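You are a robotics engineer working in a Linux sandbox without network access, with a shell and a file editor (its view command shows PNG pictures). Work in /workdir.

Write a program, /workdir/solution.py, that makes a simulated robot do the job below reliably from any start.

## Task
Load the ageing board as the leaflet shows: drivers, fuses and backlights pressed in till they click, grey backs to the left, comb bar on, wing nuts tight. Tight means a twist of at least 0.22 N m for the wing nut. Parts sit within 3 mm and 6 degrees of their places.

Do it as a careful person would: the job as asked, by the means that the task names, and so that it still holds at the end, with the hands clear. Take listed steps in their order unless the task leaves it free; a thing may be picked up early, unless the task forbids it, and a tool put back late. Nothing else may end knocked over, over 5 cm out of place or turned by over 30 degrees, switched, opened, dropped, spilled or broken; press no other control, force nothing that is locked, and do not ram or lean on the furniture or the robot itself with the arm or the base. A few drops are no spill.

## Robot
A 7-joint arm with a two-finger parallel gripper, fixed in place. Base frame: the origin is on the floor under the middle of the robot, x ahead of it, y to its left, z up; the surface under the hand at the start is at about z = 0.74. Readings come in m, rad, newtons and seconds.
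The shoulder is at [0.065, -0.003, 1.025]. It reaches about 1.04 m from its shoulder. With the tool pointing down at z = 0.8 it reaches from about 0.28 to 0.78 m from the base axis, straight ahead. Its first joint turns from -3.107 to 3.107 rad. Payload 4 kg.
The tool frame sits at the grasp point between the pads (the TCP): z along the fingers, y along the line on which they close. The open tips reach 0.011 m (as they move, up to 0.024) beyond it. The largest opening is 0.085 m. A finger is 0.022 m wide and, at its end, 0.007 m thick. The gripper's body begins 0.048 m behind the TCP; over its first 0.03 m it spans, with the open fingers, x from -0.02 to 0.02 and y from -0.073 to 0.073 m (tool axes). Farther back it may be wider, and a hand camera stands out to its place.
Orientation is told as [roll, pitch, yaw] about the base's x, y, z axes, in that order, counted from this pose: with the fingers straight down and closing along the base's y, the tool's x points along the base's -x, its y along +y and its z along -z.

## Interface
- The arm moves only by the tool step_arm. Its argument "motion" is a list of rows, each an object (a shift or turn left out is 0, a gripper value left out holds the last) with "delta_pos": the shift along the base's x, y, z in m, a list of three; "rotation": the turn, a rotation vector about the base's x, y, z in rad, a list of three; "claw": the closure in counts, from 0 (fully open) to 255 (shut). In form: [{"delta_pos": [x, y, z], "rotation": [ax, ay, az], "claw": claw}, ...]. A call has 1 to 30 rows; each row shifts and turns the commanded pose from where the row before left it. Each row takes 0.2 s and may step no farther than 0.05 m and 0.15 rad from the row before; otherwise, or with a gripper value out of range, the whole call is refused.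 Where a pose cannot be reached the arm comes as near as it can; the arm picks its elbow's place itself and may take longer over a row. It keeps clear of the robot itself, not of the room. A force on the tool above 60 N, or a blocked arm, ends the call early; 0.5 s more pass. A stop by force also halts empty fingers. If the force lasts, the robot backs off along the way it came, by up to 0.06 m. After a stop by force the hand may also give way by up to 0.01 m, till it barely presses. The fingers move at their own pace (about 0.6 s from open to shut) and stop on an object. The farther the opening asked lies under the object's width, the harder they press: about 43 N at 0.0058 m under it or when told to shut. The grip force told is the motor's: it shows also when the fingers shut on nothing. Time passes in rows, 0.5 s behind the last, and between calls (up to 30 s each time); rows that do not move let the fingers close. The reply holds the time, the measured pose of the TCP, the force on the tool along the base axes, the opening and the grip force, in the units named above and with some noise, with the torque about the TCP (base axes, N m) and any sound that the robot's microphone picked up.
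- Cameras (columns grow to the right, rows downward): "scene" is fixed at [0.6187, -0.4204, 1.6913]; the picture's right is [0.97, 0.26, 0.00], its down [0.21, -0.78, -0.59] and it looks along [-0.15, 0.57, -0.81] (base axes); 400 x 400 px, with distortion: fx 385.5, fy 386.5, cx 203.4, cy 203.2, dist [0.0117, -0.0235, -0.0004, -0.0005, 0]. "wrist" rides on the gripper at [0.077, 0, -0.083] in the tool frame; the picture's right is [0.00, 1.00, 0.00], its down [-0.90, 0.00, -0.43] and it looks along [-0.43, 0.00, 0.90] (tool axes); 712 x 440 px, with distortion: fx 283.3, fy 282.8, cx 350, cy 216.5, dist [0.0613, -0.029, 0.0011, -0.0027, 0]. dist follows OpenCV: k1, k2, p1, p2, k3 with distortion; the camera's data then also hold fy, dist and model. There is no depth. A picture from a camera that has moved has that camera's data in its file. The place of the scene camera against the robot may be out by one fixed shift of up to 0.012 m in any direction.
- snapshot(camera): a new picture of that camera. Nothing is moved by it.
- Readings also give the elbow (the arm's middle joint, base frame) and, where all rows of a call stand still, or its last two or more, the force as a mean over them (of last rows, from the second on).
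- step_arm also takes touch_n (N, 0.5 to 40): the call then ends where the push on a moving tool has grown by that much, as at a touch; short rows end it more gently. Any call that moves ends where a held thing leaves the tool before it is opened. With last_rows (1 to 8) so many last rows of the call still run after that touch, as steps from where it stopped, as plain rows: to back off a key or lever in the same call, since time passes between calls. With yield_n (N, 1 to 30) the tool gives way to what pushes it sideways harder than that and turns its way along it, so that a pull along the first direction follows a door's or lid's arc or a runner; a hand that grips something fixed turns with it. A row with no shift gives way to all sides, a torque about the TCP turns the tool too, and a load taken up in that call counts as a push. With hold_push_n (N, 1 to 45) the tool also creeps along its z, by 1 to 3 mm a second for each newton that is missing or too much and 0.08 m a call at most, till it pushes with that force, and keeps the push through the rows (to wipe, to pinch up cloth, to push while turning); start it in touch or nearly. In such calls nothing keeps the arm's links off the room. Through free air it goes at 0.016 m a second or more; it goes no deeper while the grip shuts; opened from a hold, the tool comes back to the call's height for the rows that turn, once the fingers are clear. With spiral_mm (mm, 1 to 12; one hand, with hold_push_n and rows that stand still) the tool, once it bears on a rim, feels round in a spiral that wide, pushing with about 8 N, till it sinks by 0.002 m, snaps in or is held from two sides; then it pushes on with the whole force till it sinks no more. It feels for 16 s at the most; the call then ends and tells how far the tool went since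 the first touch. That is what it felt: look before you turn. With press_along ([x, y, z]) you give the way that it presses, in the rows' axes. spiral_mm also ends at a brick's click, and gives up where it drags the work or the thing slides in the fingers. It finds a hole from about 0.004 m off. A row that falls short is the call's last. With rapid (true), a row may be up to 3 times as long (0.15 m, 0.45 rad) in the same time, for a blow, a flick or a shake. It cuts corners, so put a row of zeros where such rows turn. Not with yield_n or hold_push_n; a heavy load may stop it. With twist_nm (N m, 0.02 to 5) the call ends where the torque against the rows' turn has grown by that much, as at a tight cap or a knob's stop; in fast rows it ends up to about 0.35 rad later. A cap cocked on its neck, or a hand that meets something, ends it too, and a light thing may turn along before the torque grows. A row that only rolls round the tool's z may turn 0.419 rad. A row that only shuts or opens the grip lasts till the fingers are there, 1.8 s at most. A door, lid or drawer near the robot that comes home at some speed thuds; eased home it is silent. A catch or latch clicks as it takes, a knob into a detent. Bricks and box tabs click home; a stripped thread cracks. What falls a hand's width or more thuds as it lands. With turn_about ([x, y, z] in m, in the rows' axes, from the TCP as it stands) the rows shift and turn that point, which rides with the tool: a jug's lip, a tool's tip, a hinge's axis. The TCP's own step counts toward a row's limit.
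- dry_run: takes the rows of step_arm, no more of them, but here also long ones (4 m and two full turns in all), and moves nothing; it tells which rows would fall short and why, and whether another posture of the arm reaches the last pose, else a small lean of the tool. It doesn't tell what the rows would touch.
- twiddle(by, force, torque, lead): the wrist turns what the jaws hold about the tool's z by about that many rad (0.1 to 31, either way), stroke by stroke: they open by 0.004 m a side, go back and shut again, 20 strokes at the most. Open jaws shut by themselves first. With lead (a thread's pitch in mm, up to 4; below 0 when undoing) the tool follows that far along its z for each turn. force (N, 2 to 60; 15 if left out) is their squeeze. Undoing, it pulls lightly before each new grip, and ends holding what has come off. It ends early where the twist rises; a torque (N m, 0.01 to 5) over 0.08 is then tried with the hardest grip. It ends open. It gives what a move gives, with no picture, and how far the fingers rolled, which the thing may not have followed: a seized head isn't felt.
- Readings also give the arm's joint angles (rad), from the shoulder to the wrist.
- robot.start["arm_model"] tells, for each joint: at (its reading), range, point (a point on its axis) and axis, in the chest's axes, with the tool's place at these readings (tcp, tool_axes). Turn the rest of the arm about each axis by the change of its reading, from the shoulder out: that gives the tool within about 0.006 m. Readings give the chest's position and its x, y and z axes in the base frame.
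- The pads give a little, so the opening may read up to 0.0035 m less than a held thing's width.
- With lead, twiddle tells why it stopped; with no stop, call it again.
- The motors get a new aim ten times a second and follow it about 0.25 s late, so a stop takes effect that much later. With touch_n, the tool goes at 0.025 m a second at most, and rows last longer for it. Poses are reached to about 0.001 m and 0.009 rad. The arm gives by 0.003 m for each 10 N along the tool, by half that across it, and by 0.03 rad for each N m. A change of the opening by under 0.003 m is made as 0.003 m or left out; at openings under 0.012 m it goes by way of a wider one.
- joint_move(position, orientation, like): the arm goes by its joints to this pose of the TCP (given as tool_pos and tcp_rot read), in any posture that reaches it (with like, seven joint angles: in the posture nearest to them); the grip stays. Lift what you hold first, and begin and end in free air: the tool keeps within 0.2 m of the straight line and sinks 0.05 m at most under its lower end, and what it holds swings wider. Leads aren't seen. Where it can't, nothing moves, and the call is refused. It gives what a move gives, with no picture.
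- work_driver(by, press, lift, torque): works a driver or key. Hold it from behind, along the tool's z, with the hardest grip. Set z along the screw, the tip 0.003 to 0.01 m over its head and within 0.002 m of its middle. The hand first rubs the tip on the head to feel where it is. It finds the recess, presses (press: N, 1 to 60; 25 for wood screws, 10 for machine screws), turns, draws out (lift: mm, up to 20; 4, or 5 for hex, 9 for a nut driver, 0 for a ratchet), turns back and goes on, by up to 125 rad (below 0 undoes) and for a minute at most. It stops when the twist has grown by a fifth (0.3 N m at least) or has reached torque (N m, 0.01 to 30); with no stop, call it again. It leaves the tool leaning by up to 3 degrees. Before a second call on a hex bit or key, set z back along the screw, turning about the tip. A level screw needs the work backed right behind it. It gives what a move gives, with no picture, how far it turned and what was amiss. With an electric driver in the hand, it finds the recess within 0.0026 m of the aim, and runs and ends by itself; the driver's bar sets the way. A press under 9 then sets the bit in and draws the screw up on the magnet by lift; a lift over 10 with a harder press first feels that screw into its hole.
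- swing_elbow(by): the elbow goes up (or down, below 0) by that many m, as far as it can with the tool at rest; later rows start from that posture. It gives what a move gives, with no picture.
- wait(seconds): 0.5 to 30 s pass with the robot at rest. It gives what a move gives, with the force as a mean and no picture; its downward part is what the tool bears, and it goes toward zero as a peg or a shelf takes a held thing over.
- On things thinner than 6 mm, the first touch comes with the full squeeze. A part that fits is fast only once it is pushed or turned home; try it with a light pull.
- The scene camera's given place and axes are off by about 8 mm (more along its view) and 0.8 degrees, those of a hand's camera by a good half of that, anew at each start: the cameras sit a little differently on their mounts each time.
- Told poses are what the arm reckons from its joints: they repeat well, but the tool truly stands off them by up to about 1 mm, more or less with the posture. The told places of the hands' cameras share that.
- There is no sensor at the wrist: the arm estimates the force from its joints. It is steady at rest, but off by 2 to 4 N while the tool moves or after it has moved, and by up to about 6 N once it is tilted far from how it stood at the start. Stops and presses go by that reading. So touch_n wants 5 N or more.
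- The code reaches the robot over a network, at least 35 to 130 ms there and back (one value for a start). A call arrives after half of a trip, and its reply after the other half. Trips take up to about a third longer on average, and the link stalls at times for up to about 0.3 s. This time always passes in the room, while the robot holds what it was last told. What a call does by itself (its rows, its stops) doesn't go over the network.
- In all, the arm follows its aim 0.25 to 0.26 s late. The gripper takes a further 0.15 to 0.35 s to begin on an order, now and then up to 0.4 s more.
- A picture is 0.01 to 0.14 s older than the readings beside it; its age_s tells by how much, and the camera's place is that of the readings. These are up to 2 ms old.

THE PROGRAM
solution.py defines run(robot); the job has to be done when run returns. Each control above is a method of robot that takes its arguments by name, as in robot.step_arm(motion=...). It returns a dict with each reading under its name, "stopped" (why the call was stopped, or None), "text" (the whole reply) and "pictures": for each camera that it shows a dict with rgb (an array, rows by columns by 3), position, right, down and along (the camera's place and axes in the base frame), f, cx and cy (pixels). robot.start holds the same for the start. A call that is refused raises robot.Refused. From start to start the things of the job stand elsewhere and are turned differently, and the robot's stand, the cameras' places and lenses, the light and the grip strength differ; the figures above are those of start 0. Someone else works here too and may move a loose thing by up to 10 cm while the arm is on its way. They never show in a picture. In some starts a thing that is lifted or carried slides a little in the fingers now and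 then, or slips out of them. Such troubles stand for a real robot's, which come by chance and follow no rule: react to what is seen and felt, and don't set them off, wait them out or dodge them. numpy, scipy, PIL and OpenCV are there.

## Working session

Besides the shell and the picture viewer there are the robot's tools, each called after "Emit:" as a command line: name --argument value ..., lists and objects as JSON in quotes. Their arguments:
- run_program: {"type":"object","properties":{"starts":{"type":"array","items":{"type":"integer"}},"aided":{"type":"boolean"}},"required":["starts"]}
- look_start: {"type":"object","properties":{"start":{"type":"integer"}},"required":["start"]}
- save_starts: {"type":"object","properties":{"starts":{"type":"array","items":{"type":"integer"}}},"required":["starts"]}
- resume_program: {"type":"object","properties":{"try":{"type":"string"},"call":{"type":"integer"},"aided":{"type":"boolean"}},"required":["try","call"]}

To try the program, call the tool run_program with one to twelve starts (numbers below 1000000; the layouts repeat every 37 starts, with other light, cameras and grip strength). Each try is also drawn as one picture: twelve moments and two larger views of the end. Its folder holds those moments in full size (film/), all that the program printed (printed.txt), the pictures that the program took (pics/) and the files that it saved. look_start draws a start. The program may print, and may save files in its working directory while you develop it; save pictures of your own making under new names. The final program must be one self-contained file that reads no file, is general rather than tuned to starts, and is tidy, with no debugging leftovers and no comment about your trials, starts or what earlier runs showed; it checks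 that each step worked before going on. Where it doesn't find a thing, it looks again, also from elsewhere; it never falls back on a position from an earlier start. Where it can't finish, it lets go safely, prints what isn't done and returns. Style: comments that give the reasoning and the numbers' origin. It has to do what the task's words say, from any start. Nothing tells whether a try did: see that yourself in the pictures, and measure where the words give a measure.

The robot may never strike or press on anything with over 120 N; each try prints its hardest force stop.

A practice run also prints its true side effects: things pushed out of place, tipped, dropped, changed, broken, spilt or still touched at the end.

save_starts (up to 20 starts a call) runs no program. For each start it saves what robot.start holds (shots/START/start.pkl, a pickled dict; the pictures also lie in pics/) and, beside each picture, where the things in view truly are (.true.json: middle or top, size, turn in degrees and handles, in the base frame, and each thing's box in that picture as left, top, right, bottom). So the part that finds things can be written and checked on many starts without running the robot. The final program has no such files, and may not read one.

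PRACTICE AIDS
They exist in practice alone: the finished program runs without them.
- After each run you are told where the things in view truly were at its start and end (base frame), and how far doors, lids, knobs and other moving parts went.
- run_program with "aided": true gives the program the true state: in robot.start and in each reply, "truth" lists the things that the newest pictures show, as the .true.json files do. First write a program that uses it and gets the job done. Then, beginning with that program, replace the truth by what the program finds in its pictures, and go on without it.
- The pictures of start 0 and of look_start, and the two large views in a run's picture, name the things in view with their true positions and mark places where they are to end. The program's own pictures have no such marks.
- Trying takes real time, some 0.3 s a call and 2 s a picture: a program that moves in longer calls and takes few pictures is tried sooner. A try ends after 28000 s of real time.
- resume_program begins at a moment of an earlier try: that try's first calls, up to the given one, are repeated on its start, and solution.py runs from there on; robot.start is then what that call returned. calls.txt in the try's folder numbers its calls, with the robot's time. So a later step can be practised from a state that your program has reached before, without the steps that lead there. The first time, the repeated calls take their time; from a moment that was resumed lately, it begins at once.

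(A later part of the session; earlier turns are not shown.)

Emit:
run_program --starts '[163,185,186,187,188,189,190,191,192,193,194,195]'

```text
start 163: the program ran to its end; ended at 3702 s after 2011 calls; force stops 0; side effects: none; picture: runs/039_start163/film.png
truly, at the start (base frame, m): blue comb bar middle [0.449, 0.158, 0.747], turned 146.0 degrees; silver spacer tube middle [0.754, 0.168, 0.785], turned -45.0 degrees; silver spacer tube middle [0.811, 0.111, 0.785], turned -45.0 degrees; white plug-in backlight middle [0.282, 0.524, 0.786], turned -45.0 degrees; white plug-in backlight middle [0.291, 0.621, 0.786], turned -45.0 degrees; white plug-in backlight middle [0.277, 0.423, 0.786], turned -45.0 degrees; green plug-in backlight middle [0.185, 0.515, 0.786], turned -45.0 degrees; green plug-in backlight middle [0.383, 0.529, 0.786], turned -45.0 degrees; green plug-in backlight middle [0.236, 0.57, 0.786], turned -45.0 degrees; orange plug-in backlight middle [0.337, 0.575, 0.786], turned -45.0 degrees; orange plug-in backlight middle [0.33, 0.476, 0.786], turned -45.0 degrees; orange plug-in backlight middle [0.231, 0.469, 0.786], turned -45.0 degrees; green driver block middle [0.626, 0.422, 0.747], turned -122.0 degrees; orange driver block middle [0.82, -0.072, 0.747], turned -93.0 degrees; white driver block middle [0.687, 0.165, 0.751], turned 161.0 degrees; purple fuse middle [0.668, 0.102, 0.757], turned -45.0 degrees
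truly, at the end (base frame, m): blue comb bar middle [0.536, 0.323, 0.851], turned 135.0 degrees; silver spacer tube middle [0.437, 0.423, 0.803], turned -45.0 degrees; silver spacer tube middle [0.635, 0.225, 0.803], turned -75.0 degrees; white plug-in backlight middle [0.481, 0.379, 0.806], turned -45.0 degrees; white plug-in backlight middle [0.499, 0.36, 0.807], turned -45.0 degrees; white plug-in backlight middle [0.462, 0.397, 0.807], turned -45.0 degrees; green plug-in backlight middle [0.536, 0.324, 0.806], turned -45.0 degrees; green plug-in backlight middle [0.518, 0.342, 0.807], turned -45.0 degrees; green plug-in backlight middle [0.554, 0.305, 0.806], turned -45.0 degrees; orange plug-in backlight middle [0.609, 0.25, 0.806], turned -45.0 degrees; orange plug-in backlight middle [0.573, 0.287, 0.807], turned -45.0 degrees; orange plug-in backlight middle [0.591, 0.268, 0.806], turned -45.0 degrees; green driver block middle [0.484, 0.296, 0.779], turned -45.0 degrees; orange driver block middle [0.54, 0.241, 0.779], turned -45.0 degrees; white driver block middle [0.429, 0.351, 0.779], turned 135.0 degrees; purple fuse middle [0.454, 0.326, 0.775], turned -45.0 degrees
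Stopped: the right wing nut could not be fitted.
Not done: right wing nut

start 185: the program ran to its end; ended at 1713 s after 853 calls; force stops 0; side effects: none; picture: runs/039_start185/film.png
truly, at the start (base frame, m): blue comb bar middle [0.437, 0.048, 0.747], turned -55.0 degrees; silver spacer tube middle [0.754, 0.097, 0.785], turned -45.0 degrees; silver spacer tube middle [0.811, 0.04, 0.785], turned -45.0 degrees; white plug-in backlight middle [0.282, 0.453, 0.786], turned -45.0 degrees; white plug-in backlight middle [0.291, 0.551, 0.786], turned -45.0 degrees; white plug-in backlight middle [0.277, 0.353, 0.786], turned -45.0 degrees; green plug-in backlight middle [0.185, 0.445, 0.786], turned -45.0 degrees; green plug-in backlight middle [0.383, 0.459, 0.786], turned -45.0 degrees; green plug-in backlight middle [0.236, 0.499, 0.786], turned -45.0 degrees; orange plug-in backlight middle [0.337, 0.505, 0.786], turned -45.0 degrees; orange plug-in backlight middle [0.33, 0.406, 0.786], turned -45.0 degrees; orange plug-in backlight middle [0.231, 0.399, 0.786], turned -45.0 degrees; green driver block middle [0.571, 0.034, 0.747], turned -110.0 degrees; orange driver block middle [0.818, -0.12, 0.747], turned 20.0 degrees; white driver block middle [0.709, 0.126, 0.75], turned -110.0 degrees; purple fuse middle [0.668, 0.032, 0.757], turned -45.0 degrees
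truly, at the end (base frame, m): blue comb bar middle [0.536, 0.253, 0.851], turned -45.0 degrees; silver spacer tube middle [0.437, 0.352, 0.803], turned -45.0 degrees; silver spacer tube middle [0.635, 0.154, 0.803], turned -105.0 degrees; white plug-in backlight middle [0.481, 0.308, 0.807], turned -45.0 degrees; white plug-in backlight middle [0.499, 0.29, 0.806], turned -45.0 degrees; white plug-in backlight middle [0.462, 0.326, 0.806], turned -45.0 degrees; green plug-in backlight middle [0.536, 0.253, 0.807], turned -45.0 degrees; green plug-in backlight middle [0.517, 0.271, 0.807], turned -45.0 degrees; green plug-in backlight middle [0.554, 0.235, 0.806], turned -45.0 degrees; orange plug-in backlight middle [0.609, 0.179, 0.806], turned -45.0 degrees; orange plug-in backlight middle [0.573, 0.216, 0.806], turned -45.0 degrees; orange plug-in backlight middle [0.591, 0.197, 0.806], turned -45.0 degrees; green driver block middle [0.484, 0.226, 0.779], turned -45.0 degrees; orange driver block middle [0.54, 0.17, 0.779], turned -45.0 degrees; white driver block middle [0.429, 0.281, 0.779], turned -45.0 degrees; purple fuse middle [0.454, 0.255, 0.775], turned -45.0 degrees
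The board is loaded.

start 186: the program ran to its end; ended at 1667 s after 850 calls; force stops 0; side effects: none; picture: runs/039_start186/film.png
truly, at the start (base frame, m): blue comb bar middle [0.385, 0.121, 0.747], turned -48.0 degrees; silver spacer tube middle [0.684, 0.168, 0.785], turned -45.0 degrees; silver spacer tube middle [0.74, 0.111, 0.785], turned -45.0 degrees; white plug-in backlight middle [0.211, 0.524, 0.786], turned -45.0 degrees; white plug-in backlight middle [0.22, 0.621, 0.786], turned -45.0 degrees; white plug-in backlight middle [0.206, 0.423, 0.786], turned -45.0 degrees; green plug-in backlight middle [0.114, 0.515, 0.786], turned -45.0 degrees; green plug-in backlight middle [0.312, 0.529, 0.786], turned -45.0 degrees; green plug-in backlight middle [0.165, 0.57, 0.786], turned -45.0 degrees; orange plug-in backlight middle [0.266, 0.575, 0.786], turned -45.0 degrees; orange plug-in backlight middle [0.259, 0.476, 0.786], turned -45.0 degrees; orange plug-in backlight middle [0.16, 0.469, 0.786], turned -45.0 degrees; green driver block middle [0.644, 0.266, 0.747], turned -66.0 degrees; orange driver block middle [0.409, 0.184, 0.747], turned -173.0 degrees; white driver block middle [0.494, 0.113, 0.747], turned -144.0 degrees; purple fuse middle [0.597, 0.102, 0.757], turned -45.0 degrees
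truly, at the end (base frame, m): blue comb bar middle [0.466, 0.323, 0.851], turned -45.0 degrees; silver spacer tube middle [0.366, 0.423, 0.803], turned -45.0 degrees; silver spacer tube middle [0.564, 0.225, 0.803], turned -75.0 degrees; white plug-in backlight middle [0.41, 0.379, 0.806], turned -45.0 degrees; white plug-in backlight middle [0.429, 0.361, 0.806], turned -45.0 degrees; white plug-in backlight middle [0.392, 0.397, 0.807], turned -46.0 degrees; green plug-in backlight middle [0.465, 0.324, 0.806], turned -45.0 degrees; green plug-in backlight middle [0.447, 0.342, 0.807], turned -45.0 degrees; green plug-in backlight middle [0.484, 0.306, 0.806], turned -45.0 degrees; orange plug-in backlight middle [0.538, 0.25, 0.806], turned -45.0 degrees; orange plug-in backlight middle [0.502, 0.287, 0.806], turned -45.0 degrees; orange plug-in backlight middle [0.52, 0.268, 0.806], turned -45.0 degrees; green driver block middle [0.414, 0.296, 0.779], turned -45.0 degrees; orange driver block middle [0.469, 0.241, 0.779], turned -45.0 degrees; white driver block middle [0.359, 0.351, 0.779], turned 135.0 degrees; purple fuse middle [0.384, 0.326, 0.775], turned 135.0 degrees
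The board is loaded.

start 187: the program ran to its end; ended at 1529 s after 782 calls; force stops 0; side effects: none; picture: runs/039_start187/film.png
truly, at the start (base frame, m): blue comb bar middle [0.328, -0.122, 0.747], turned 92.0 degrees; silver spacer tube middle [0.552, -0.315, 0.785], turned -90.0 degrees; silver spacer tube middle [0.552, -0.395, 0.785], turned -90.0 degrees; white plug-in backlight middle [0.47, 0.271, 0.786], turned -90.0 degrees; white plug-in backlight middle [0.545, 0.334, 0.786], turned -90.0 degrees; white plug-in backlight middle [0.395, 0.204, 0.786], turned -90.0 degrees; green plug-in backlight middle [0.395, 0.334, 0.786], turned -90.0 degrees; green plug-in backlight middle [0.545, 0.204, 0.786], turned -90.0 degrees; green plug-in backlight middle [0.47, 0.336, 0.786], turned -90.0 degrees; orange plug-in backlight middle [0.545, 0.269, 0.786], turned -90.0 degrees; orange plug-in backlight middle [0.47, 0.204, 0.786], turned -90.0 degrees; orange plug-in backlight middle [0.395, 0.269, 0.786], turned -90.0 degrees; green driver block middle [0.726, -0.416, 0.747], turned -96.0 degrees; orange driver block middle [0.317, -0.384, 0.747], turned 127.0 degrees; white driver block middle [0.406, -0.193, 0.747], turned -127.0 degrees; purple fuse middle [0.445, -0.3, 0.757], turned -90.0 degrees
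truly, at the end (base frame, m): blue comb bar middle [0.508, -0.051, 0.851], turned 90.0 degrees; silver spacer tube middle [0.508, 0.09, 0.803], turned -90.0 degrees; silver spacer tube middle [0.508, -0.19, 0.803], turned -120.0 degrees; white plug-in backlight middle [0.508, 0.028, 0.807], turned -90.0 degrees; white plug-in backlight middle [0.507, 0.002, 0.806], turned -90.0 degrees; white plug-in backlight middle [0.508, 0.054, 0.806], turned -90.0 degrees; green plug-in backlight middle [0.508, -0.05, 0.806], turned -90.0 degrees; green plug-in backlight middle [0.508, -0.024, 0.806], turned -90.0 degrees; green plug-in backlight middle [0.508, -0.076, 0.807], turned -90.0 degrees; orange plug-in backlight middle [0.508, -0.154, 0.806], turned -90.0 degrees; orange plug-in backlight middle [0.508, -0.102, 0.806], turned -90.0 degrees; orange plug-in backlight middle [0.508, -0.128, 0.806], turned -90.0 degrees; green driver block middle [0.452, -0.033, 0.779], turned -90.0 degrees; orange driver block middle [0.452, -0.111, 0.779], turned -90.0 degrees; white driver block middle [0.452, 0.045, 0.779], turned -90.0 degrees; purple fuse middle [0.452, 0.009, 0.775], turned 90.0 degrees
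The board is loaded.

start 188: the program ran to its end; ended at 1645 s after 834 calls; force stops 0; side effects: none; picture: runs/039_start188/film.png
truly, at the start (base frame, m): blue comb bar middle [0.364, 0.146, 0.747], turned -49.0 degrees; silver spacer tube middle [0.754, 0.097, 0.785], turned -45.0 degrees; silver spacer tube middle [0.811, 0.04, 0.785], turned -45.0 degrees; white plug-in backlight middle [0.282, 0.453, 0.786], turned -45.0 degrees; white plug-in backlight middle [0.291, 0.551, 0.786], turned -45.0 degrees; white plug-in backlight middle [0.277, 0.353, 0.786], turned -45.0 degrees; green plug-in backlight middle [0.185, 0.445, 0.786], turned -45.0 degrees; green plug-in backlight middle [0.383, 0.459, 0.786], turned -45.0 degrees; green plug-in backlight middle [0.236, 0.499, 0.786], turned -45.0 degrees; orange plug-in backlight middle [0.337, 0.505, 0.786], turned -45.0 degrees; orange plug-in backlight middle [0.33, 0.406, 0.786], turned -45.0 degrees; orange plug-in backlight middle [0.231, 0.399, 0.786], turned -45.0 degrees; green driver block middle [0.77, -0.082, 0.75], turned 106.0 degrees; orange driver block middle [0.646, -0.135, 0.747], turned 59.0 degrees; white driver block middle [0.713, 0.206, 0.747], turned -147.0 degrees; purple fuse middle [0.668, 0.032, 0.757], turned -45.0 degrees
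truly, at the end (base frame, m): blue comb bar middle [0.536, 0.254, 0.851], turned -45.0 degrees; silver spacer tube middle [0.437, 0.352, 0.803], turned -45.0 degrees; silver spacer tube middle [0.635, 0.154, 0.803], turned -45.0 degrees; white plug-in backlight middle [0.481, 0.308, 0.807], turned -45.0 degrees; white plug-in backlight middle [0.499, 0.29, 0.806], turned -45.0 degrees; white plug-in backlight middle [0.462, 0.326, 0.806], turned -45.0 degrees; green plug-in backlight middle [0.536, 0.253, 0.806], turned -45.0 degrees; green plug-in backlight middle [0.518, 0.272, 0.806], turned -45.0 degrees; green plug-in backlight middle [0.554, 0.234, 0.806], turned -45.0 degrees; orange plug-in backlight middle [0.609, 0.18, 0.806], turned -45.0 degrees; orange plug-in backlight middle [0.572, 0.216, 0.806], turned -45.0 degrees; orange plug-in backlight middle [0.591, 0.198, 0.806], turned -45.0 degrees; green driver block middle [0.484, 0.226, 0.779], turned -45.0 degrees; orange driver block middle [0.54, 0.17, 0.779], turned -45.0 degrees; white driver block middle [0.429, 0.281, 0.779], turned 135.0 degrees; purple fuse middle [0.454, 0.255, 0.775], turned -45.0 degrees
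The board is loaded.

start 189: the program ran to its end; ended at 1676 s after 839 calls; force stops 0; side effects: none; picture: runs/039_start189/film.png
truly, at the start (base frame, m): blue comb bar middle [0.362, 0.11, 0.747], turned 136.0 degrees; silver spacer tube middle [0.684, 0.168, 0.785], turned -45.0 degrees; silver spacer tube middle [0.74, 0.111, 0.785], turned -45.0 degrees; white plug-in backlight middle [0.211, 0.524, 0.786], turned -45.0 degrees; white plug-in backlight middle [0.22, 0.621, 0.786], turned -45.0 degrees; white plug-in backlight middle [0.206, 0.423, 0.786], turned -45.0 degrees; green plug-in backlight middle [0.114, 0.515, 0.786], turned -45.0 degrees; green plug-in backlight middle [0.312, 0.529, 0.786], turned -45.0 degrees; green plug-in backlight middle [0.165, 0.57, 0.786], turned -45.0 degrees; orange plug-in backlight middle [0.266, 0.575, 0.786], turned -45.0 degrees; orange plug-in backlight middle [0.259, 0.476, 0.786], turned -45.0 degrees; orange plug-in backlight middle [0.16, 0.469, 0.786], turned -45.0 degrees; green driver block middle [0.79, -0.014, 0.747], turned 101.0 degrees; orange driver block middle [0.833, 0.164, 0.747], turned 159.0 degrees; white driver block middle [0.569, 0.015, 0.75], turned -106.0 degrees; purple fuse middle [0.597, 0.102, 0.757], turned -45.0 degrees
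truly, at the end (base frame, m): blue comb bar middle [0.466, 0.323, 0.851], turned 135.0 degrees; silver spacer tube middle [0.366, 0.423, 0.803], turned -45.0 degrees; silver spacer tube middle [0.564, 0.225, 0.803], turned -75.0 degrees; white plug-in backlight middle [0.41, 0.379, 0.806], turned -45.0 degrees; white plug-in backlight middle [0.428, 0.36, 0.806], turned -45.0 degrees; white plug-in backlight middle [0.391, 0.397, 0.806], turned -45.0 degrees; green plug-in backlight middle [0.465, 0.324, 0.807], turned -45.0 degrees; green plug-in backlight middle [0.447, 0.342, 0.806], turned -45.0 degrees; green plug-in backlight middle [0.483, 0.305, 0.806], turned -45.0 degrees; orange plug-in backlight middle [0.539, 0.25, 0.807], turned -45.0 degrees; orange plug-in backlight middle [0.502, 0.287, 0.806], turned -45.0 degrees; orange plug-in backlight middle [0.52, 0.268, 0.806], turned -45.0 degrees; green driver block middle [0.414, 0.296, 0.779], turned -45.0 degrees; orange driver block middle [0.469, 0.241, 0.779], turned -45.0 degrees; white driver block middle [0.359, 0.351, 0.779], turned 135.0 degrees; purple fuse middle [0.384, 0.326, 0.775], turned 135.0 degrees
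The board is loaded.

start 190: the program ran to its end; ended at 1577 s after 820 calls; force stops 0; side effects: none; picture: runs/039_start190/film.png
truly, at the start (base frame, m): blue comb bar middle [0.336, 0.186, 0.747], turned -51.0 degrees; silver spacer tube middle [0.719, 0.132, 0.785], turned -45.0 degrees; silver spacer tube middle [0.776, 0.076, 0.785], turned -45.0 degrees; white plug-in backlight middle [0.247, 0.489, 0.786], turned -45.0 degrees; white plug-in backlight middle [0.255, 0.586, 0.786], turned -45.0 degrees; white plug-in backlight middle [0.241, 0.388, 0.786], turned -45.0 degrees; green plug-in backlight middle [0.149, 0.48, 0.786], turned -45.0 degrees; green plug-in backlight middle [0.347, 0.494, 0.786], turned -45.0 degrees; green plug-in backlight middle [0.201, 0.535, 0.786], turned -45.0 degrees; orange plug-in backlight middle [0.301, 0.54, 0.786], turned -45.0 degrees; orange plug-in backlight middle [0.294, 0.441, 0.786], turned -45.0 degrees; orange plug-in backlight middle [0.195, 0.434, 0.786], turned -45.0 degrees; green driver block middle [0.335, 0.291, 0.747], turned 34.0 degrees; orange driver block middle [0.809, 0.176, 0.747], turned 167.0 degrees; white driver block middle [0.804, -0.032, 0.747], turned -36.0 degrees; purple fuse middle [0.633, 0.067, 0.757], turned -45.0 degrees
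truly, at the end (base frame, m): blue comb bar middle [0.501, 0.288, 0.851], turned -45.0 degrees; silver spacer tube middle [0.599, 0.189, 0.803], turned -67.0 degrees; white plug-in backlight middle [0.445, 0.343, 0.806], turned -45.0 degrees; white plug-in backlight middle [0.464, 0.325, 0.806], turned -45.0 degrees; green plug-in backlight middle [0.5, 0.288, 0.807], turned -45.0 degrees; green plug-in backlight middle [0.482, 0.307, 0.806], turned -45.0 degrees; green plug-in backlight middle [0.519, 0.27, 0.807], turned -45.0 degrees; orange plug-in backlight middle [0.574, 0.215, 0.807], turned -45.0 degrees; orange plug-in backlight middle [0.538, 0.252, 0.806], turned -45.0 degrees; orange plug-in backlight middle [0.555, 0.233, 0.806], turned -45.0 degrees; green driver block middle [0.449, 0.261, 0.779], turned -45.0 degrees; orange driver block middle [0.504, 0.206, 0.779], turned -45.0 degrees; white driver block middle [0.394, 0.316, 0.779], turned -45.0 degrees; purple fuse middle [0.419, 0.291, 0.775], turned -45.0 degrees; purple fuse middle [0.474, 0.236, 0.775], turned -45.0 degrees; purple fuse middle [0.53, 0.18, 0.775], turned -45.0 degrees
The board is loaded.

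start 191: the program ran to its end; ended at 1507 s after 761 calls; force stops 0; side effects: none; picture: runs/039_start191/film.png
truly, at the start (base frame, m): blue comb bar middle [0.344, -0.072, 0.747], turned -74.0 degrees; silver spacer tube middle [0.552, -0.365, 0.785], turned -90.0 degrees; silver spacer tube middle [0.552, -0.445, 0.785], turned -90.0 degrees; white plug-in backlight middle [0.47, 0.221, 0.786], turned -90.0 degrees; white plug-in backlight middle [0.545, 0.284, 0.786], turned -90.0 degrees; white plug-in backlight middle [0.395, 0.154, 0.786], turned -90.0 degrees; green plug-in backlight middle [0.395, 0.284, 0.786], turned -90.0 degrees; green plug-in backlight middle [0.545, 0.154, 0.786], turned -90.0 degrees; green plug-in backlight middle [0.47, 0.286, 0.786], turned -90.0 degrees; orange plug-in backlight middle [0.545, 0.219, 0.786], turned -90.0 degrees; orange plug-in backlight middle [0.47, 0.154, 0.786], turned -90.0 degrees; orange plug-in backlight middle [0.395, 0.219, 0.786], turned -90.0 degrees; green driver block middle [0.506, -0.323, 0.751], turned -161.0 degrees; orange driver block middle [0.609, -0.234, 0.747], turned -172.0 degrees; white driver block middle [0.287, -0.398, 0.747], turned 8.0 degrees; purple fuse middle [0.445, -0.35, 0.757], turned -90.0 degrees
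truly, at the end (base frame, m): blue comb bar middle [0.508, -0.1, 0.851], turned -90.0 degrees; silver spacer tube middle [0.508, 0.04, 0.803], turned -90.0 degrees; silver spacer tube middle [0.508, -0.24, 0.803], turned -120.0 degrees; white plug-in backlight middle [0.508, -0.022, 0.806], turned -90.0 degrees; white plug-in backlight middle [0.508, -0.048, 0.806], turned -90.0 degrees; white plug-in backlight middle [0.508, 0.004, 0.806], turned -90.0 degrees; green plug-in backlight middle [0.508, -0.1, 0.806], turned -90.0 degrees; green plug-in backlight middle [0.508, -0.074, 0.806], turned -90.0 degrees; green plug-in backlight middle [0.508, -0.126, 0.806], turned -90.0 degrees; orange plug-in backlight middle [0.508, -0.204, 0.806], turned -90.0 degrees; orange plug-in backlight middle [0.508, -0.152, 0.806], turned -90.0 degrees; orange plug-in backlight middle [0.508, -0.178, 0.807], turned -90.0 degrees; green driver block middle [0.452, -0.083, 0.779], turned -90.0 degrees; orange driver block middle [0.452, -0.161, 0.779], turned -90.0 degrees; white driver block middle [0.452, -0.005, 0.779], turned -90.0 degrees; purple fuse middle [0.452, -0.041, 0.775], turned -90.0 degrees
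The board is loaded.

start 192: the program ran to its end; ended at 2243 s after 1079 calls; force stops 1, the hardest at 60 N; side effects: none; picture: runs/039_start192/film.png
truly, at the start (base frame, m): blue comb bar middle [0.422, 0.124, 0.747], turned 140.0 degrees; silver spacer tube middle [0.79, 0.062, 0.785], turned -45.0 degrees; silver spacer tube middle [0.846, 0.005, 0.785], turned -45.0 degrees; white plug-in backlight middle [0.317, 0.418, 0.786], turned -45.0 degrees; white plug-in backlight middle [0.326, 0.515, 0.786], turned -45.0 degrees; white plug-in backlight middle [0.312, 0.317, 0.786], turned -45.0 degrees; green plug-in backlight middle [0.22, 0.409, 0.786], turned -45.0 degrees; green plug-in backlight middle [0.418, 0.423, 0.786], turned -45.0 degrees; green plug-in backlight middle [0.271, 0.464, 0.786], turned -45.0 degrees; orange plug-in backlight middle [0.372, 0.469, 0.786], turned -45.0 degrees; orange plug-in backlight middle [0.365, 0.37, 0.786], turned -45.0 degrees; orange plug-in backlight middle [0.266, 0.363, 0.786], turned -45.0 degrees; green driver block middle [0.682, -0.154, 0.747], turned 26.0 degrees; orange driver block middle [0.556, -0.022, 0.747], turned -18.0 degrees; white driver block middle [0.568, 0.057, 0.747], turned -40.0 degrees; purple fuse middle [0.703, -0.004, 0.757], turned -45.0 degrees
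truly, at the end (base frame, m): blue comb bar middle [0.572, 0.217, 0.851], turned 135.0 degrees; silver spacer tube middle [0.472, 0.317, 0.803], turned -46.0 degrees; silver spacer tube middle [0.671, 0.119, 0.803], turned 39.0 degrees; white plug-in backlight middle [0.516, 0.273, 0.807], turned -44.0 degrees; white plug-in backlight middle [0.534, 0.254, 0.807], turned -45.0 degrees; white plug-in backlight middle [0.498, 0.291, 0.807], turned -45.0 degrees; green plug-in backlight middle [0.571, 0.217, 0.806], turned -45.0 degrees; green plug-in backlight middle [0.553, 0.236, 0.806], turned -45.0 degrees; green plug-in backlight middle [0.589, 0.199, 0.806], turned -45.0 degrees; orange plug-in backlight middle [0.645, 0.144, 0.806], turned -45.0 degrees; orange plug-in backlight middle [0.608, 0.181, 0.806], turned -45.0 degrees; orange plug-in backlight middle [0.626, 0.162, 0.806], turned -45.0 degrees; green driver block middle [0.52, 0.19, 0.779], turned -45.0 degrees; orange driver block middle [0.575, 0.135, 0.779], turned -45.0 degrees; white driver block middle [0.465, 0.245, 0.779], turned -45.0 degrees; purple fuse middle [0.49, 0.219, 0.775], turned -45.0 degrees
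The board is loaded.

start 193: the program ran to its end; ended at 1837 s after 940 calls; force stops 0; side effects: none; picture: runs/039_start193/film.png
truly, at the start (base frame, m): blue comb bar middle [0.359, 0.2, 0.747], turned -45.0 degrees; silver spacer tube middle [0.719, 0.203, 0.785], turned -45.0 degrees; silver spacer tube middle [0.776, 0.146, 0.785], turned -45.0 degrees; white plug-in backlight middle [0.247, 0.559, 0.786], turned -45.0 degrees; white plug-in backlight middle [0.255, 0.657, 0.786], turned -45.0 degrees; white plug-in backlight middle [0.241, 0.459, 0.786], turned -45.0 degrees; green plug-in backlight middle [0.149, 0.551, 0.786], turned -45.0 degrees; green plug-in backlight middle [0.347, 0.565, 0.786], turned -45.0 degrees; green plug-in backlight middle [0.201, 0.605, 0.786], turned -45.0 degrees; orange plug-in backlight middle [0.301, 0.611, 0.786], turned -45.0 degrees; orange plug-in backlight middle [0.294, 0.512, 0.786], turned -45.0 degrees; orange plug-in backlight middle [0.195, 0.505, 0.786], turned -45.0 degrees; green driver block middle [0.773, 0.276, 0.747], turned -67.0 degrees; orange driver block middle [0.586, 0.138, 0.751], turned 166.0 degrees; white driver block middle [0.438, 0.187, 0.747], turned -149.0 degrees; purple fuse middle [0.633, 0.138, 0.757], turned -45.0 degrees
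truly, at the end (base frame, m): blue comb bar middle [0.501, 0.359, 0.851], turned -45.0 degrees; silver spacer tube middle [0.401, 0.458, 0.803], turned -45.0 degrees; silver spacer tube middle [0.599, 0.26, 0.803], turned -75.0 degrees; white plug-in backlight middle [0.445, 0.414, 0.807], turned -45.0 degrees; white plug-in backlight middle [0.464, 0.396, 0.807], turned -45.0 degrees; white plug-in backlight middle [0.427, 0.433, 0.806], turned -45.0 degrees; green plug-in backlight middle [0.501, 0.359, 0.806], turned -45.0 degrees; green plug-in backlight middle [0.482, 0.378, 0.806], turned -45.0 degrees; green plug-in backlight middle [0.519, 0.34, 0.806], turned -45.0 degrees; orange plug-in backlight middle [0.574, 0.285, 0.806], turned -45.0 degrees; orange plug-in backlight middle [0.538, 0.323, 0.806], turned -45.0 degrees; orange plug-in backlight middle [0.555, 0.304, 0.806], turned -45.0 degrees; green driver block middle [0.449, 0.332, 0.779], turned -45.0 degrees; orange driver block middle [0.504, 0.276, 0.779], turned -45.0 degrees; white driver block middle [0.394, 0.387, 0.779], turned 135.0 degrees; purple fuse middle [0.419, 0.361, 0.775], turned 135.0 degrees
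The board is loaded.

start 194: the program ran to its end; ended at 1618 s after 831 calls; force stops 0; side effects: none; picture: runs/039_start194/film.png
truly, at the start (base frame, m): blue comb bar middle [0.445, 0.093, 0.747], turned 134.0 degrees; silver spacer tube middle [0.79, 0.062, 0.785], turned -45.0 degrees; silver spacer tube middle [0.846, 0.005, 0.785], turned -45.0 degrees; white plug-in backlight middle [0.317, 0.418, 0.786], turned -45.0 degrees; white plug-in backlight middle [0.326, 0.515, 0.786], turned -45.0 degrees; white plug-in backlight middle [0.312, 0.317, 0.786], turned -45.0 degrees; green plug-in backlight middle [0.22, 0.409, 0.786], turned -45.0 degrees; green plug-in backlight middle [0.418, 0.423, 0.786], turned -45.0 degrees; green plug-in backlight middle [0.271, 0.464, 0.786], turned -45.0 degrees; orange plug-in backlight middle [0.372, 0.469, 0.786], turned -45.0 degrees; orange plug-in backlight middle [0.365, 0.37, 0.786], turned -45.0 degrees; orange plug-in backlight middle [0.266, 0.363, 0.786], turned -45.0 degrees; green driver block middle [0.884, -0.164, 0.747], turned -17.0 degrees; orange driver block middle [0.616, 0.004, 0.747], turned -34.0 degrees; white driver block middle [0.75, 0.228, 0.747], turned 96.0 degrees; purple fuse middle [0.703, -0.004, 0.757], turned -45.0 degrees
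truly, at the end (base frame, m): blue comb bar middle [0.572, 0.218, 0.851], turned 135.0 degrees; silver spacer tube middle [0.472, 0.317, 0.803], turned -45.0 degrees; silver spacer tube middle [0.67, 0.119, 0.803], turned -45.0 degrees; white plug-in backlight middle [0.516, 0.273, 0.806], turned -45.0 degrees; white plug-in backlight middle [0.535, 0.255, 0.806], turned -45.0 degrees; white plug-in backlight middle [0.498, 0.291, 0.807], turned -45.0 degrees; green plug-in backlight middle [0.571, 0.218, 0.806], turned -45.0 degrees; green plug-in backlight middle [0.553, 0.236, 0.806], turned -45.0 degrees; green plug-in backlight middle [0.59, 0.2, 0.806], turned -45.0 degrees; orange plug-in backlight middle [0.645, 0.144, 0.806], turned -45.0 degrees; orange plug-in backlight middle [0.608, 0.181, 0.807], turned -45.0 degrees; orange plug-in backlight middle [0.626, 0.162, 0.806], turned -45.0 degrees; green driver block middle [0.52, 0.19, 0.779], turned -45.0 degrees; orange driver block middle [0.575, 0.135, 0.779], turned -45.0 degrees; white driver block middle [0.465, 0.245, 0.779], turned -45.0 degrees; purple fuse middle [0.49, 0.22, 0.775], turned -45.0 degrees
The board is loaded.

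start 195: the program ran to its end; ended at 1938 s after 965 calls; force stops 0; side effects: none; picture: runs/039_start195/film.png
truly, at the start (base frame, m): blue comb bar middle [0.432, 0.06, 0.747], turned -44.0 degrees; silver spacer tube middle [0.719, 0.132, 0.785], turned -45.0 degrees; silver spacer tube middle [0.776, 0.076, 0.785], turned -45.0 degrees; white plug-in backlight middle [0.247, 0.489, 0.786], turned -45.0 degrees; white plug-in backlight middle [0.255, 0.586, 0.786], turned -45.0 degrees; white plug-in backlight middle [0.241, 0.388, 0.786], turned -45.0 degrees; green plug-in backlight middle [0.149, 0.48, 0.786], turned -45.0 degrees; green plug-in backlight middle [0.347, 0.494, 0.786], turned -45.0 degrees; green plug-in backlight middle [0.201, 0.535, 0.786], turned -45.0 degrees; orange plug-in backlight middle [0.301, 0.54, 0.786], turned -45.0 degrees; orange plug-in backlight middle [0.294, 0.441, 0.786], turned -45.0 degrees; orange plug-in backlight middle [0.195, 0.434, 0.786], turned -45.0 degrees; green driver block middle [0.775, -0.002, 0.75], turned 115.0 degrees; orange driver block middle [0.57, 0.324, 0.747], turned -82.0 degrees; white driver block middle [0.731, 0.061, 0.751], turned 21.0 degrees; purple fuse middle [0.633, 0.067, 0.757], turned -45.0 degrees
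truly, at the end (base frame, m): blue comb bar middle [0.501, 0.288, 0.851], turned -45.0 degrees; silver spacer tube middle [0.401, 0.388, 0.803], turned -44.0 degrees; silver spacer tube middle [0.599, 0.19, 0.803], turned -75.0 degrees; white plug-in backlight middle [0.445, 0.343, 0.806], turned -45.0 degrees; white plug-in backlight middle [0.464, 0.325, 0.807], turned -45.0 degrees; white plug-in backlight middle [0.427, 0.362, 0.806], turned -45.0 degrees; green plug-in backlight middle [0.5, 0.288, 0.806], turned -45.0 degrees; green plug-in backlight middle [0.482, 0.307, 0.806], turned -45.0 degrees; green plug-in backlight middle [0.519, 0.27, 0.806], turned -45.0 degrees; orange plug-in backlight middle [0.574, 0.215, 0.806], turned -45.0 degrees; orange plug-in backlight middle [0.537, 0.251, 0.806], turned -45.0 degrees; orange plug-in backlight middle [0.556, 0.233, 0.806], turned -45.0 degrees; green driver block middle [0.449, 0.261, 0.779], turned -45.0 degrees; orange driver block middle [0.504, 0.206, 0.779], turned -45.0 degrees; white driver block middle [0.394, 0.316, 0.779], turned 135.0 degrees; purple fuse middle [0.419, 0.291, 0.775], turned -45.0 degrees
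The board is loaded.
```

```bash
cd /workdir; python sm.py 039 | cut -c1-260; cat ev.sh mv.sh
```

```text
## 039_start163 t 3702 unwinds 0 forcestops 0 
  left wing nut #542: NOPLAN SHOVE x0.81 NOPLAN SHOVE x0.74 (w37 d1.8 50>-25s) SHOVE x0.81 NOPLAN SHOVE x0.81 (w37 d2.2 20>20s) x0.85 (w37 d3.4 5>68s) x0.80 (w38 d10.7 -0>-0H) 
  right wing nut #770: (w38 d2.6 -20>42s) SHOVE x0.73 (w37 d3.3 -0>-0s) x0.86 (w37 d3.7 -0>-0s) x0.86 (w37 d3.5 -0>-0s) x0.85 (w37 d3.8 -0>-0s) x0.86 (w37 d3.6 -0>-0s) x0.86 (w37 d3.9 -0>-0s) x0.86 (w37 d3.5 -0>-0s) x0.89 (w37 d3.8 -0>-0s) x0.84 (w37 d3.9 -0>-
  right wing nut #1390: x0.86 (w37 d3.6 -0>-0s) x0.84 (w37 d3.9 -0>-0s) x0.86 (w37 d3.9 0>0s) x0.86 (w37 d3.8 -0>-0s) x0.87 (w37 d3.8 -0>-0s) x0.84 (w37 d3.8 -0>-0s) x0.88 (w37 d3.7 -0>-0s) x0.86 (w37 d3.4 0>0s) x0.87 (w37 d3.8 -0>-0s) x0.87 (w37 d3.7 -0>-0s) 
## 039_start185 t 1713 unwinds 0 forcestops 0 
  left wing nut #595: (w37 d2.0 20>20s) SHOVE x0.86 (w37 d3.1 0>63s) x0.75 (w38 d10.7 -0>-0H) 
## 039_start186 t 1667 unwinds 0 forcestops 0 
## 039_start187 t 1529 unwinds 0 forcestops 0 
  fuse orange zone #283: (w5 d9.2 -5>-5H) slip#289 x0.94 (w5 d10.0 -0r6>0H) miss 
## 039_start188 t 1645 unwinds 0 forcestops 0 
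## 039_start189 t 1676 unwinds 0 forcestops 0 
  orange driver #191: (w30 d4.9 25>25s) slip#201 x0.85 (w30 d5.7 10>10s) x0.93 (w24 d9.0 55>-35H) 
  fuse green zone #279: (w5 d9.2 -5>-5H) slip#287 x0.85 (w5 d7.5 0r-12>-0H) 
## 039_start190 t 1577 unwinds 0 forcestops 0 
  left wing nut #557: NOPLAN SHOVE x0.83 (w37 d3.5 0>64s) x0.80 (w38 d10.7 0>-0H) 
## 039_start191 t 1507 unwinds 0 forcestops 0 
  right wing nut #646: NOPLAN SHOVE x0.77 (w38 d10.7 0>-0H) 
## 039_start192 t 2243 unwinds 0 forcestops 1 
  fuse orange zone #294: (w5 d5.0 -30>-30H) pushT 
  orange card 2 #471: (w3 d10.9 0>-0H) slip#483 x0.95 (w3 d10.8 -0>0s) x0.97 (w3 d10.9 60>-30s) x0.98 (w3 d8.8 -20>21H) 
  left wing nut #669: NOPLAN SHOVE x0.81 (w37 d3.2 -30>31s) !is not in the fingers as i#689 x0.82 (w37 d3.5 -5>58s) !is not in the fingers as i#705 x0.81 (w38 d6.4 -5>-4s) x0.81 (w38 d4.1 65>-41s) x0.82 (w38 d10.7 -0>-0H) 
  right wing nut #871: (w38 d5.9 20>-42s) !is not where it was#875 x0.83 (w37 d3.4 -0>-0s) !is not in the fingers as i#893 x0.82 (w37 d4.2 -0>-0s) x0.86 (w37 d3.6 -10>65s) !is not in the fingers as i#929 x0.87 (w38 d4.0 -30>63s) x0.78 (w38 d10.7 -0>-0H) 
## 039_start193 t 1837 unwinds 0 forcestops 0 
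  left wing nut #561: NOPLAN SHOVE x0.72 (w37 d3.0 0>0s) SHOVE x x0.72 (w37 d3.4 -0>-0s) x0.86 NOPLAN SHOVE x0.90 NOPLAN SHOVE x0.84 (w38 d6.3 0>-0s) x0.88 (w38 d3.8 -40>53s) x0.79 (w38 d10.7 0>-0H) 
  right wing nut #790: NOPLAN SHOVE x0.84 (w38 d4.5 -40>54s) x0.83 (w38 d9.5 10>10s) !is not where it was#834 x0.83 (w38 d10.7 -0>-0H) 
## 039_start194 t 1618 unwinds 0 forcestops 0 
  right wing nut #696: (w38 d3.6 -10>52s) SHOVE x0.86 (w37 d3.9 0>63s) x0.83 (w38 d10.7 -0>0H) 
## 039_start195 t 1938 unwinds 0 forcestops 0 
  white driver #95: (w22 d3.6 15>15s) !is not where it was#97 x0.91 NOPLAN (w24 d9.4 20>20s) (w18 d10.9 0>-0H) x0.71 (w24 d9.4 20>20s) x0.93 (w30 d4.6 50>-40s) slip#163 x0.93 (w30 d6.1 10>12s) x0.95 (w30 d4.8 60>-30s) x0.86 (w14 d11.0 55>-35H) 
  green driver #238: (w24 d10.5 15r-9>18s) !is not in the fingers as i#249 x0.82 (w24 d11.0 -10>-10s) x0.93 (w24 d9.0 55>-35H) 
  comb bar #629: (w24 d6.2 -5>-5H) slip#637 x0.84 (w24 d6.2 -5>-5H) 
  left wing nut #675: (w38 d1.8 10>-21s) SHOVE x0.75 (w37 d3.7 -5>59s) !is not in the fingers as i#694 x0.80 (w38 d10.7 0>-0H) 
  right wing nut #804: (w38 d2.3 5>-26s) SHOVE x0.75 NOPLAN SHOVE x0.82 (w38 d6.4 5>6s) x0.88 (w38 d4.5 55>-38s) x0.80 (w38 d10.7 -0>-0H) 
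#!/bin/sh
# ev.sh run from-pattern [width]: events only
sed -n "/$2/,\$p" /workdir/runs/$1/log.txt | grep -v "^    #" | sed 's/ ([0-9].[0-9]s)//; s/  */ /g' | cut -c1-${3:-170}
#!/bin/sh
# mv.sh run from to: all lines between two call numbers
sed -n "/^    #$2 /,/^    #$3 /p" /workdir/runs/$1/log.txt | grep -v picture | sed "s/'stops so far[^']*'//; s/ er=\[[^]]*\]//; s/ ([0-9].[0-9]s)//; s/  */ /g; s/hold_push_n/push/; s/; the commanded pose is now the measured one//; s/\[\]//; s/ Tz=[^ ]*//; s/approached as far as the arm can//" | cut -c1-${4:-200}
```

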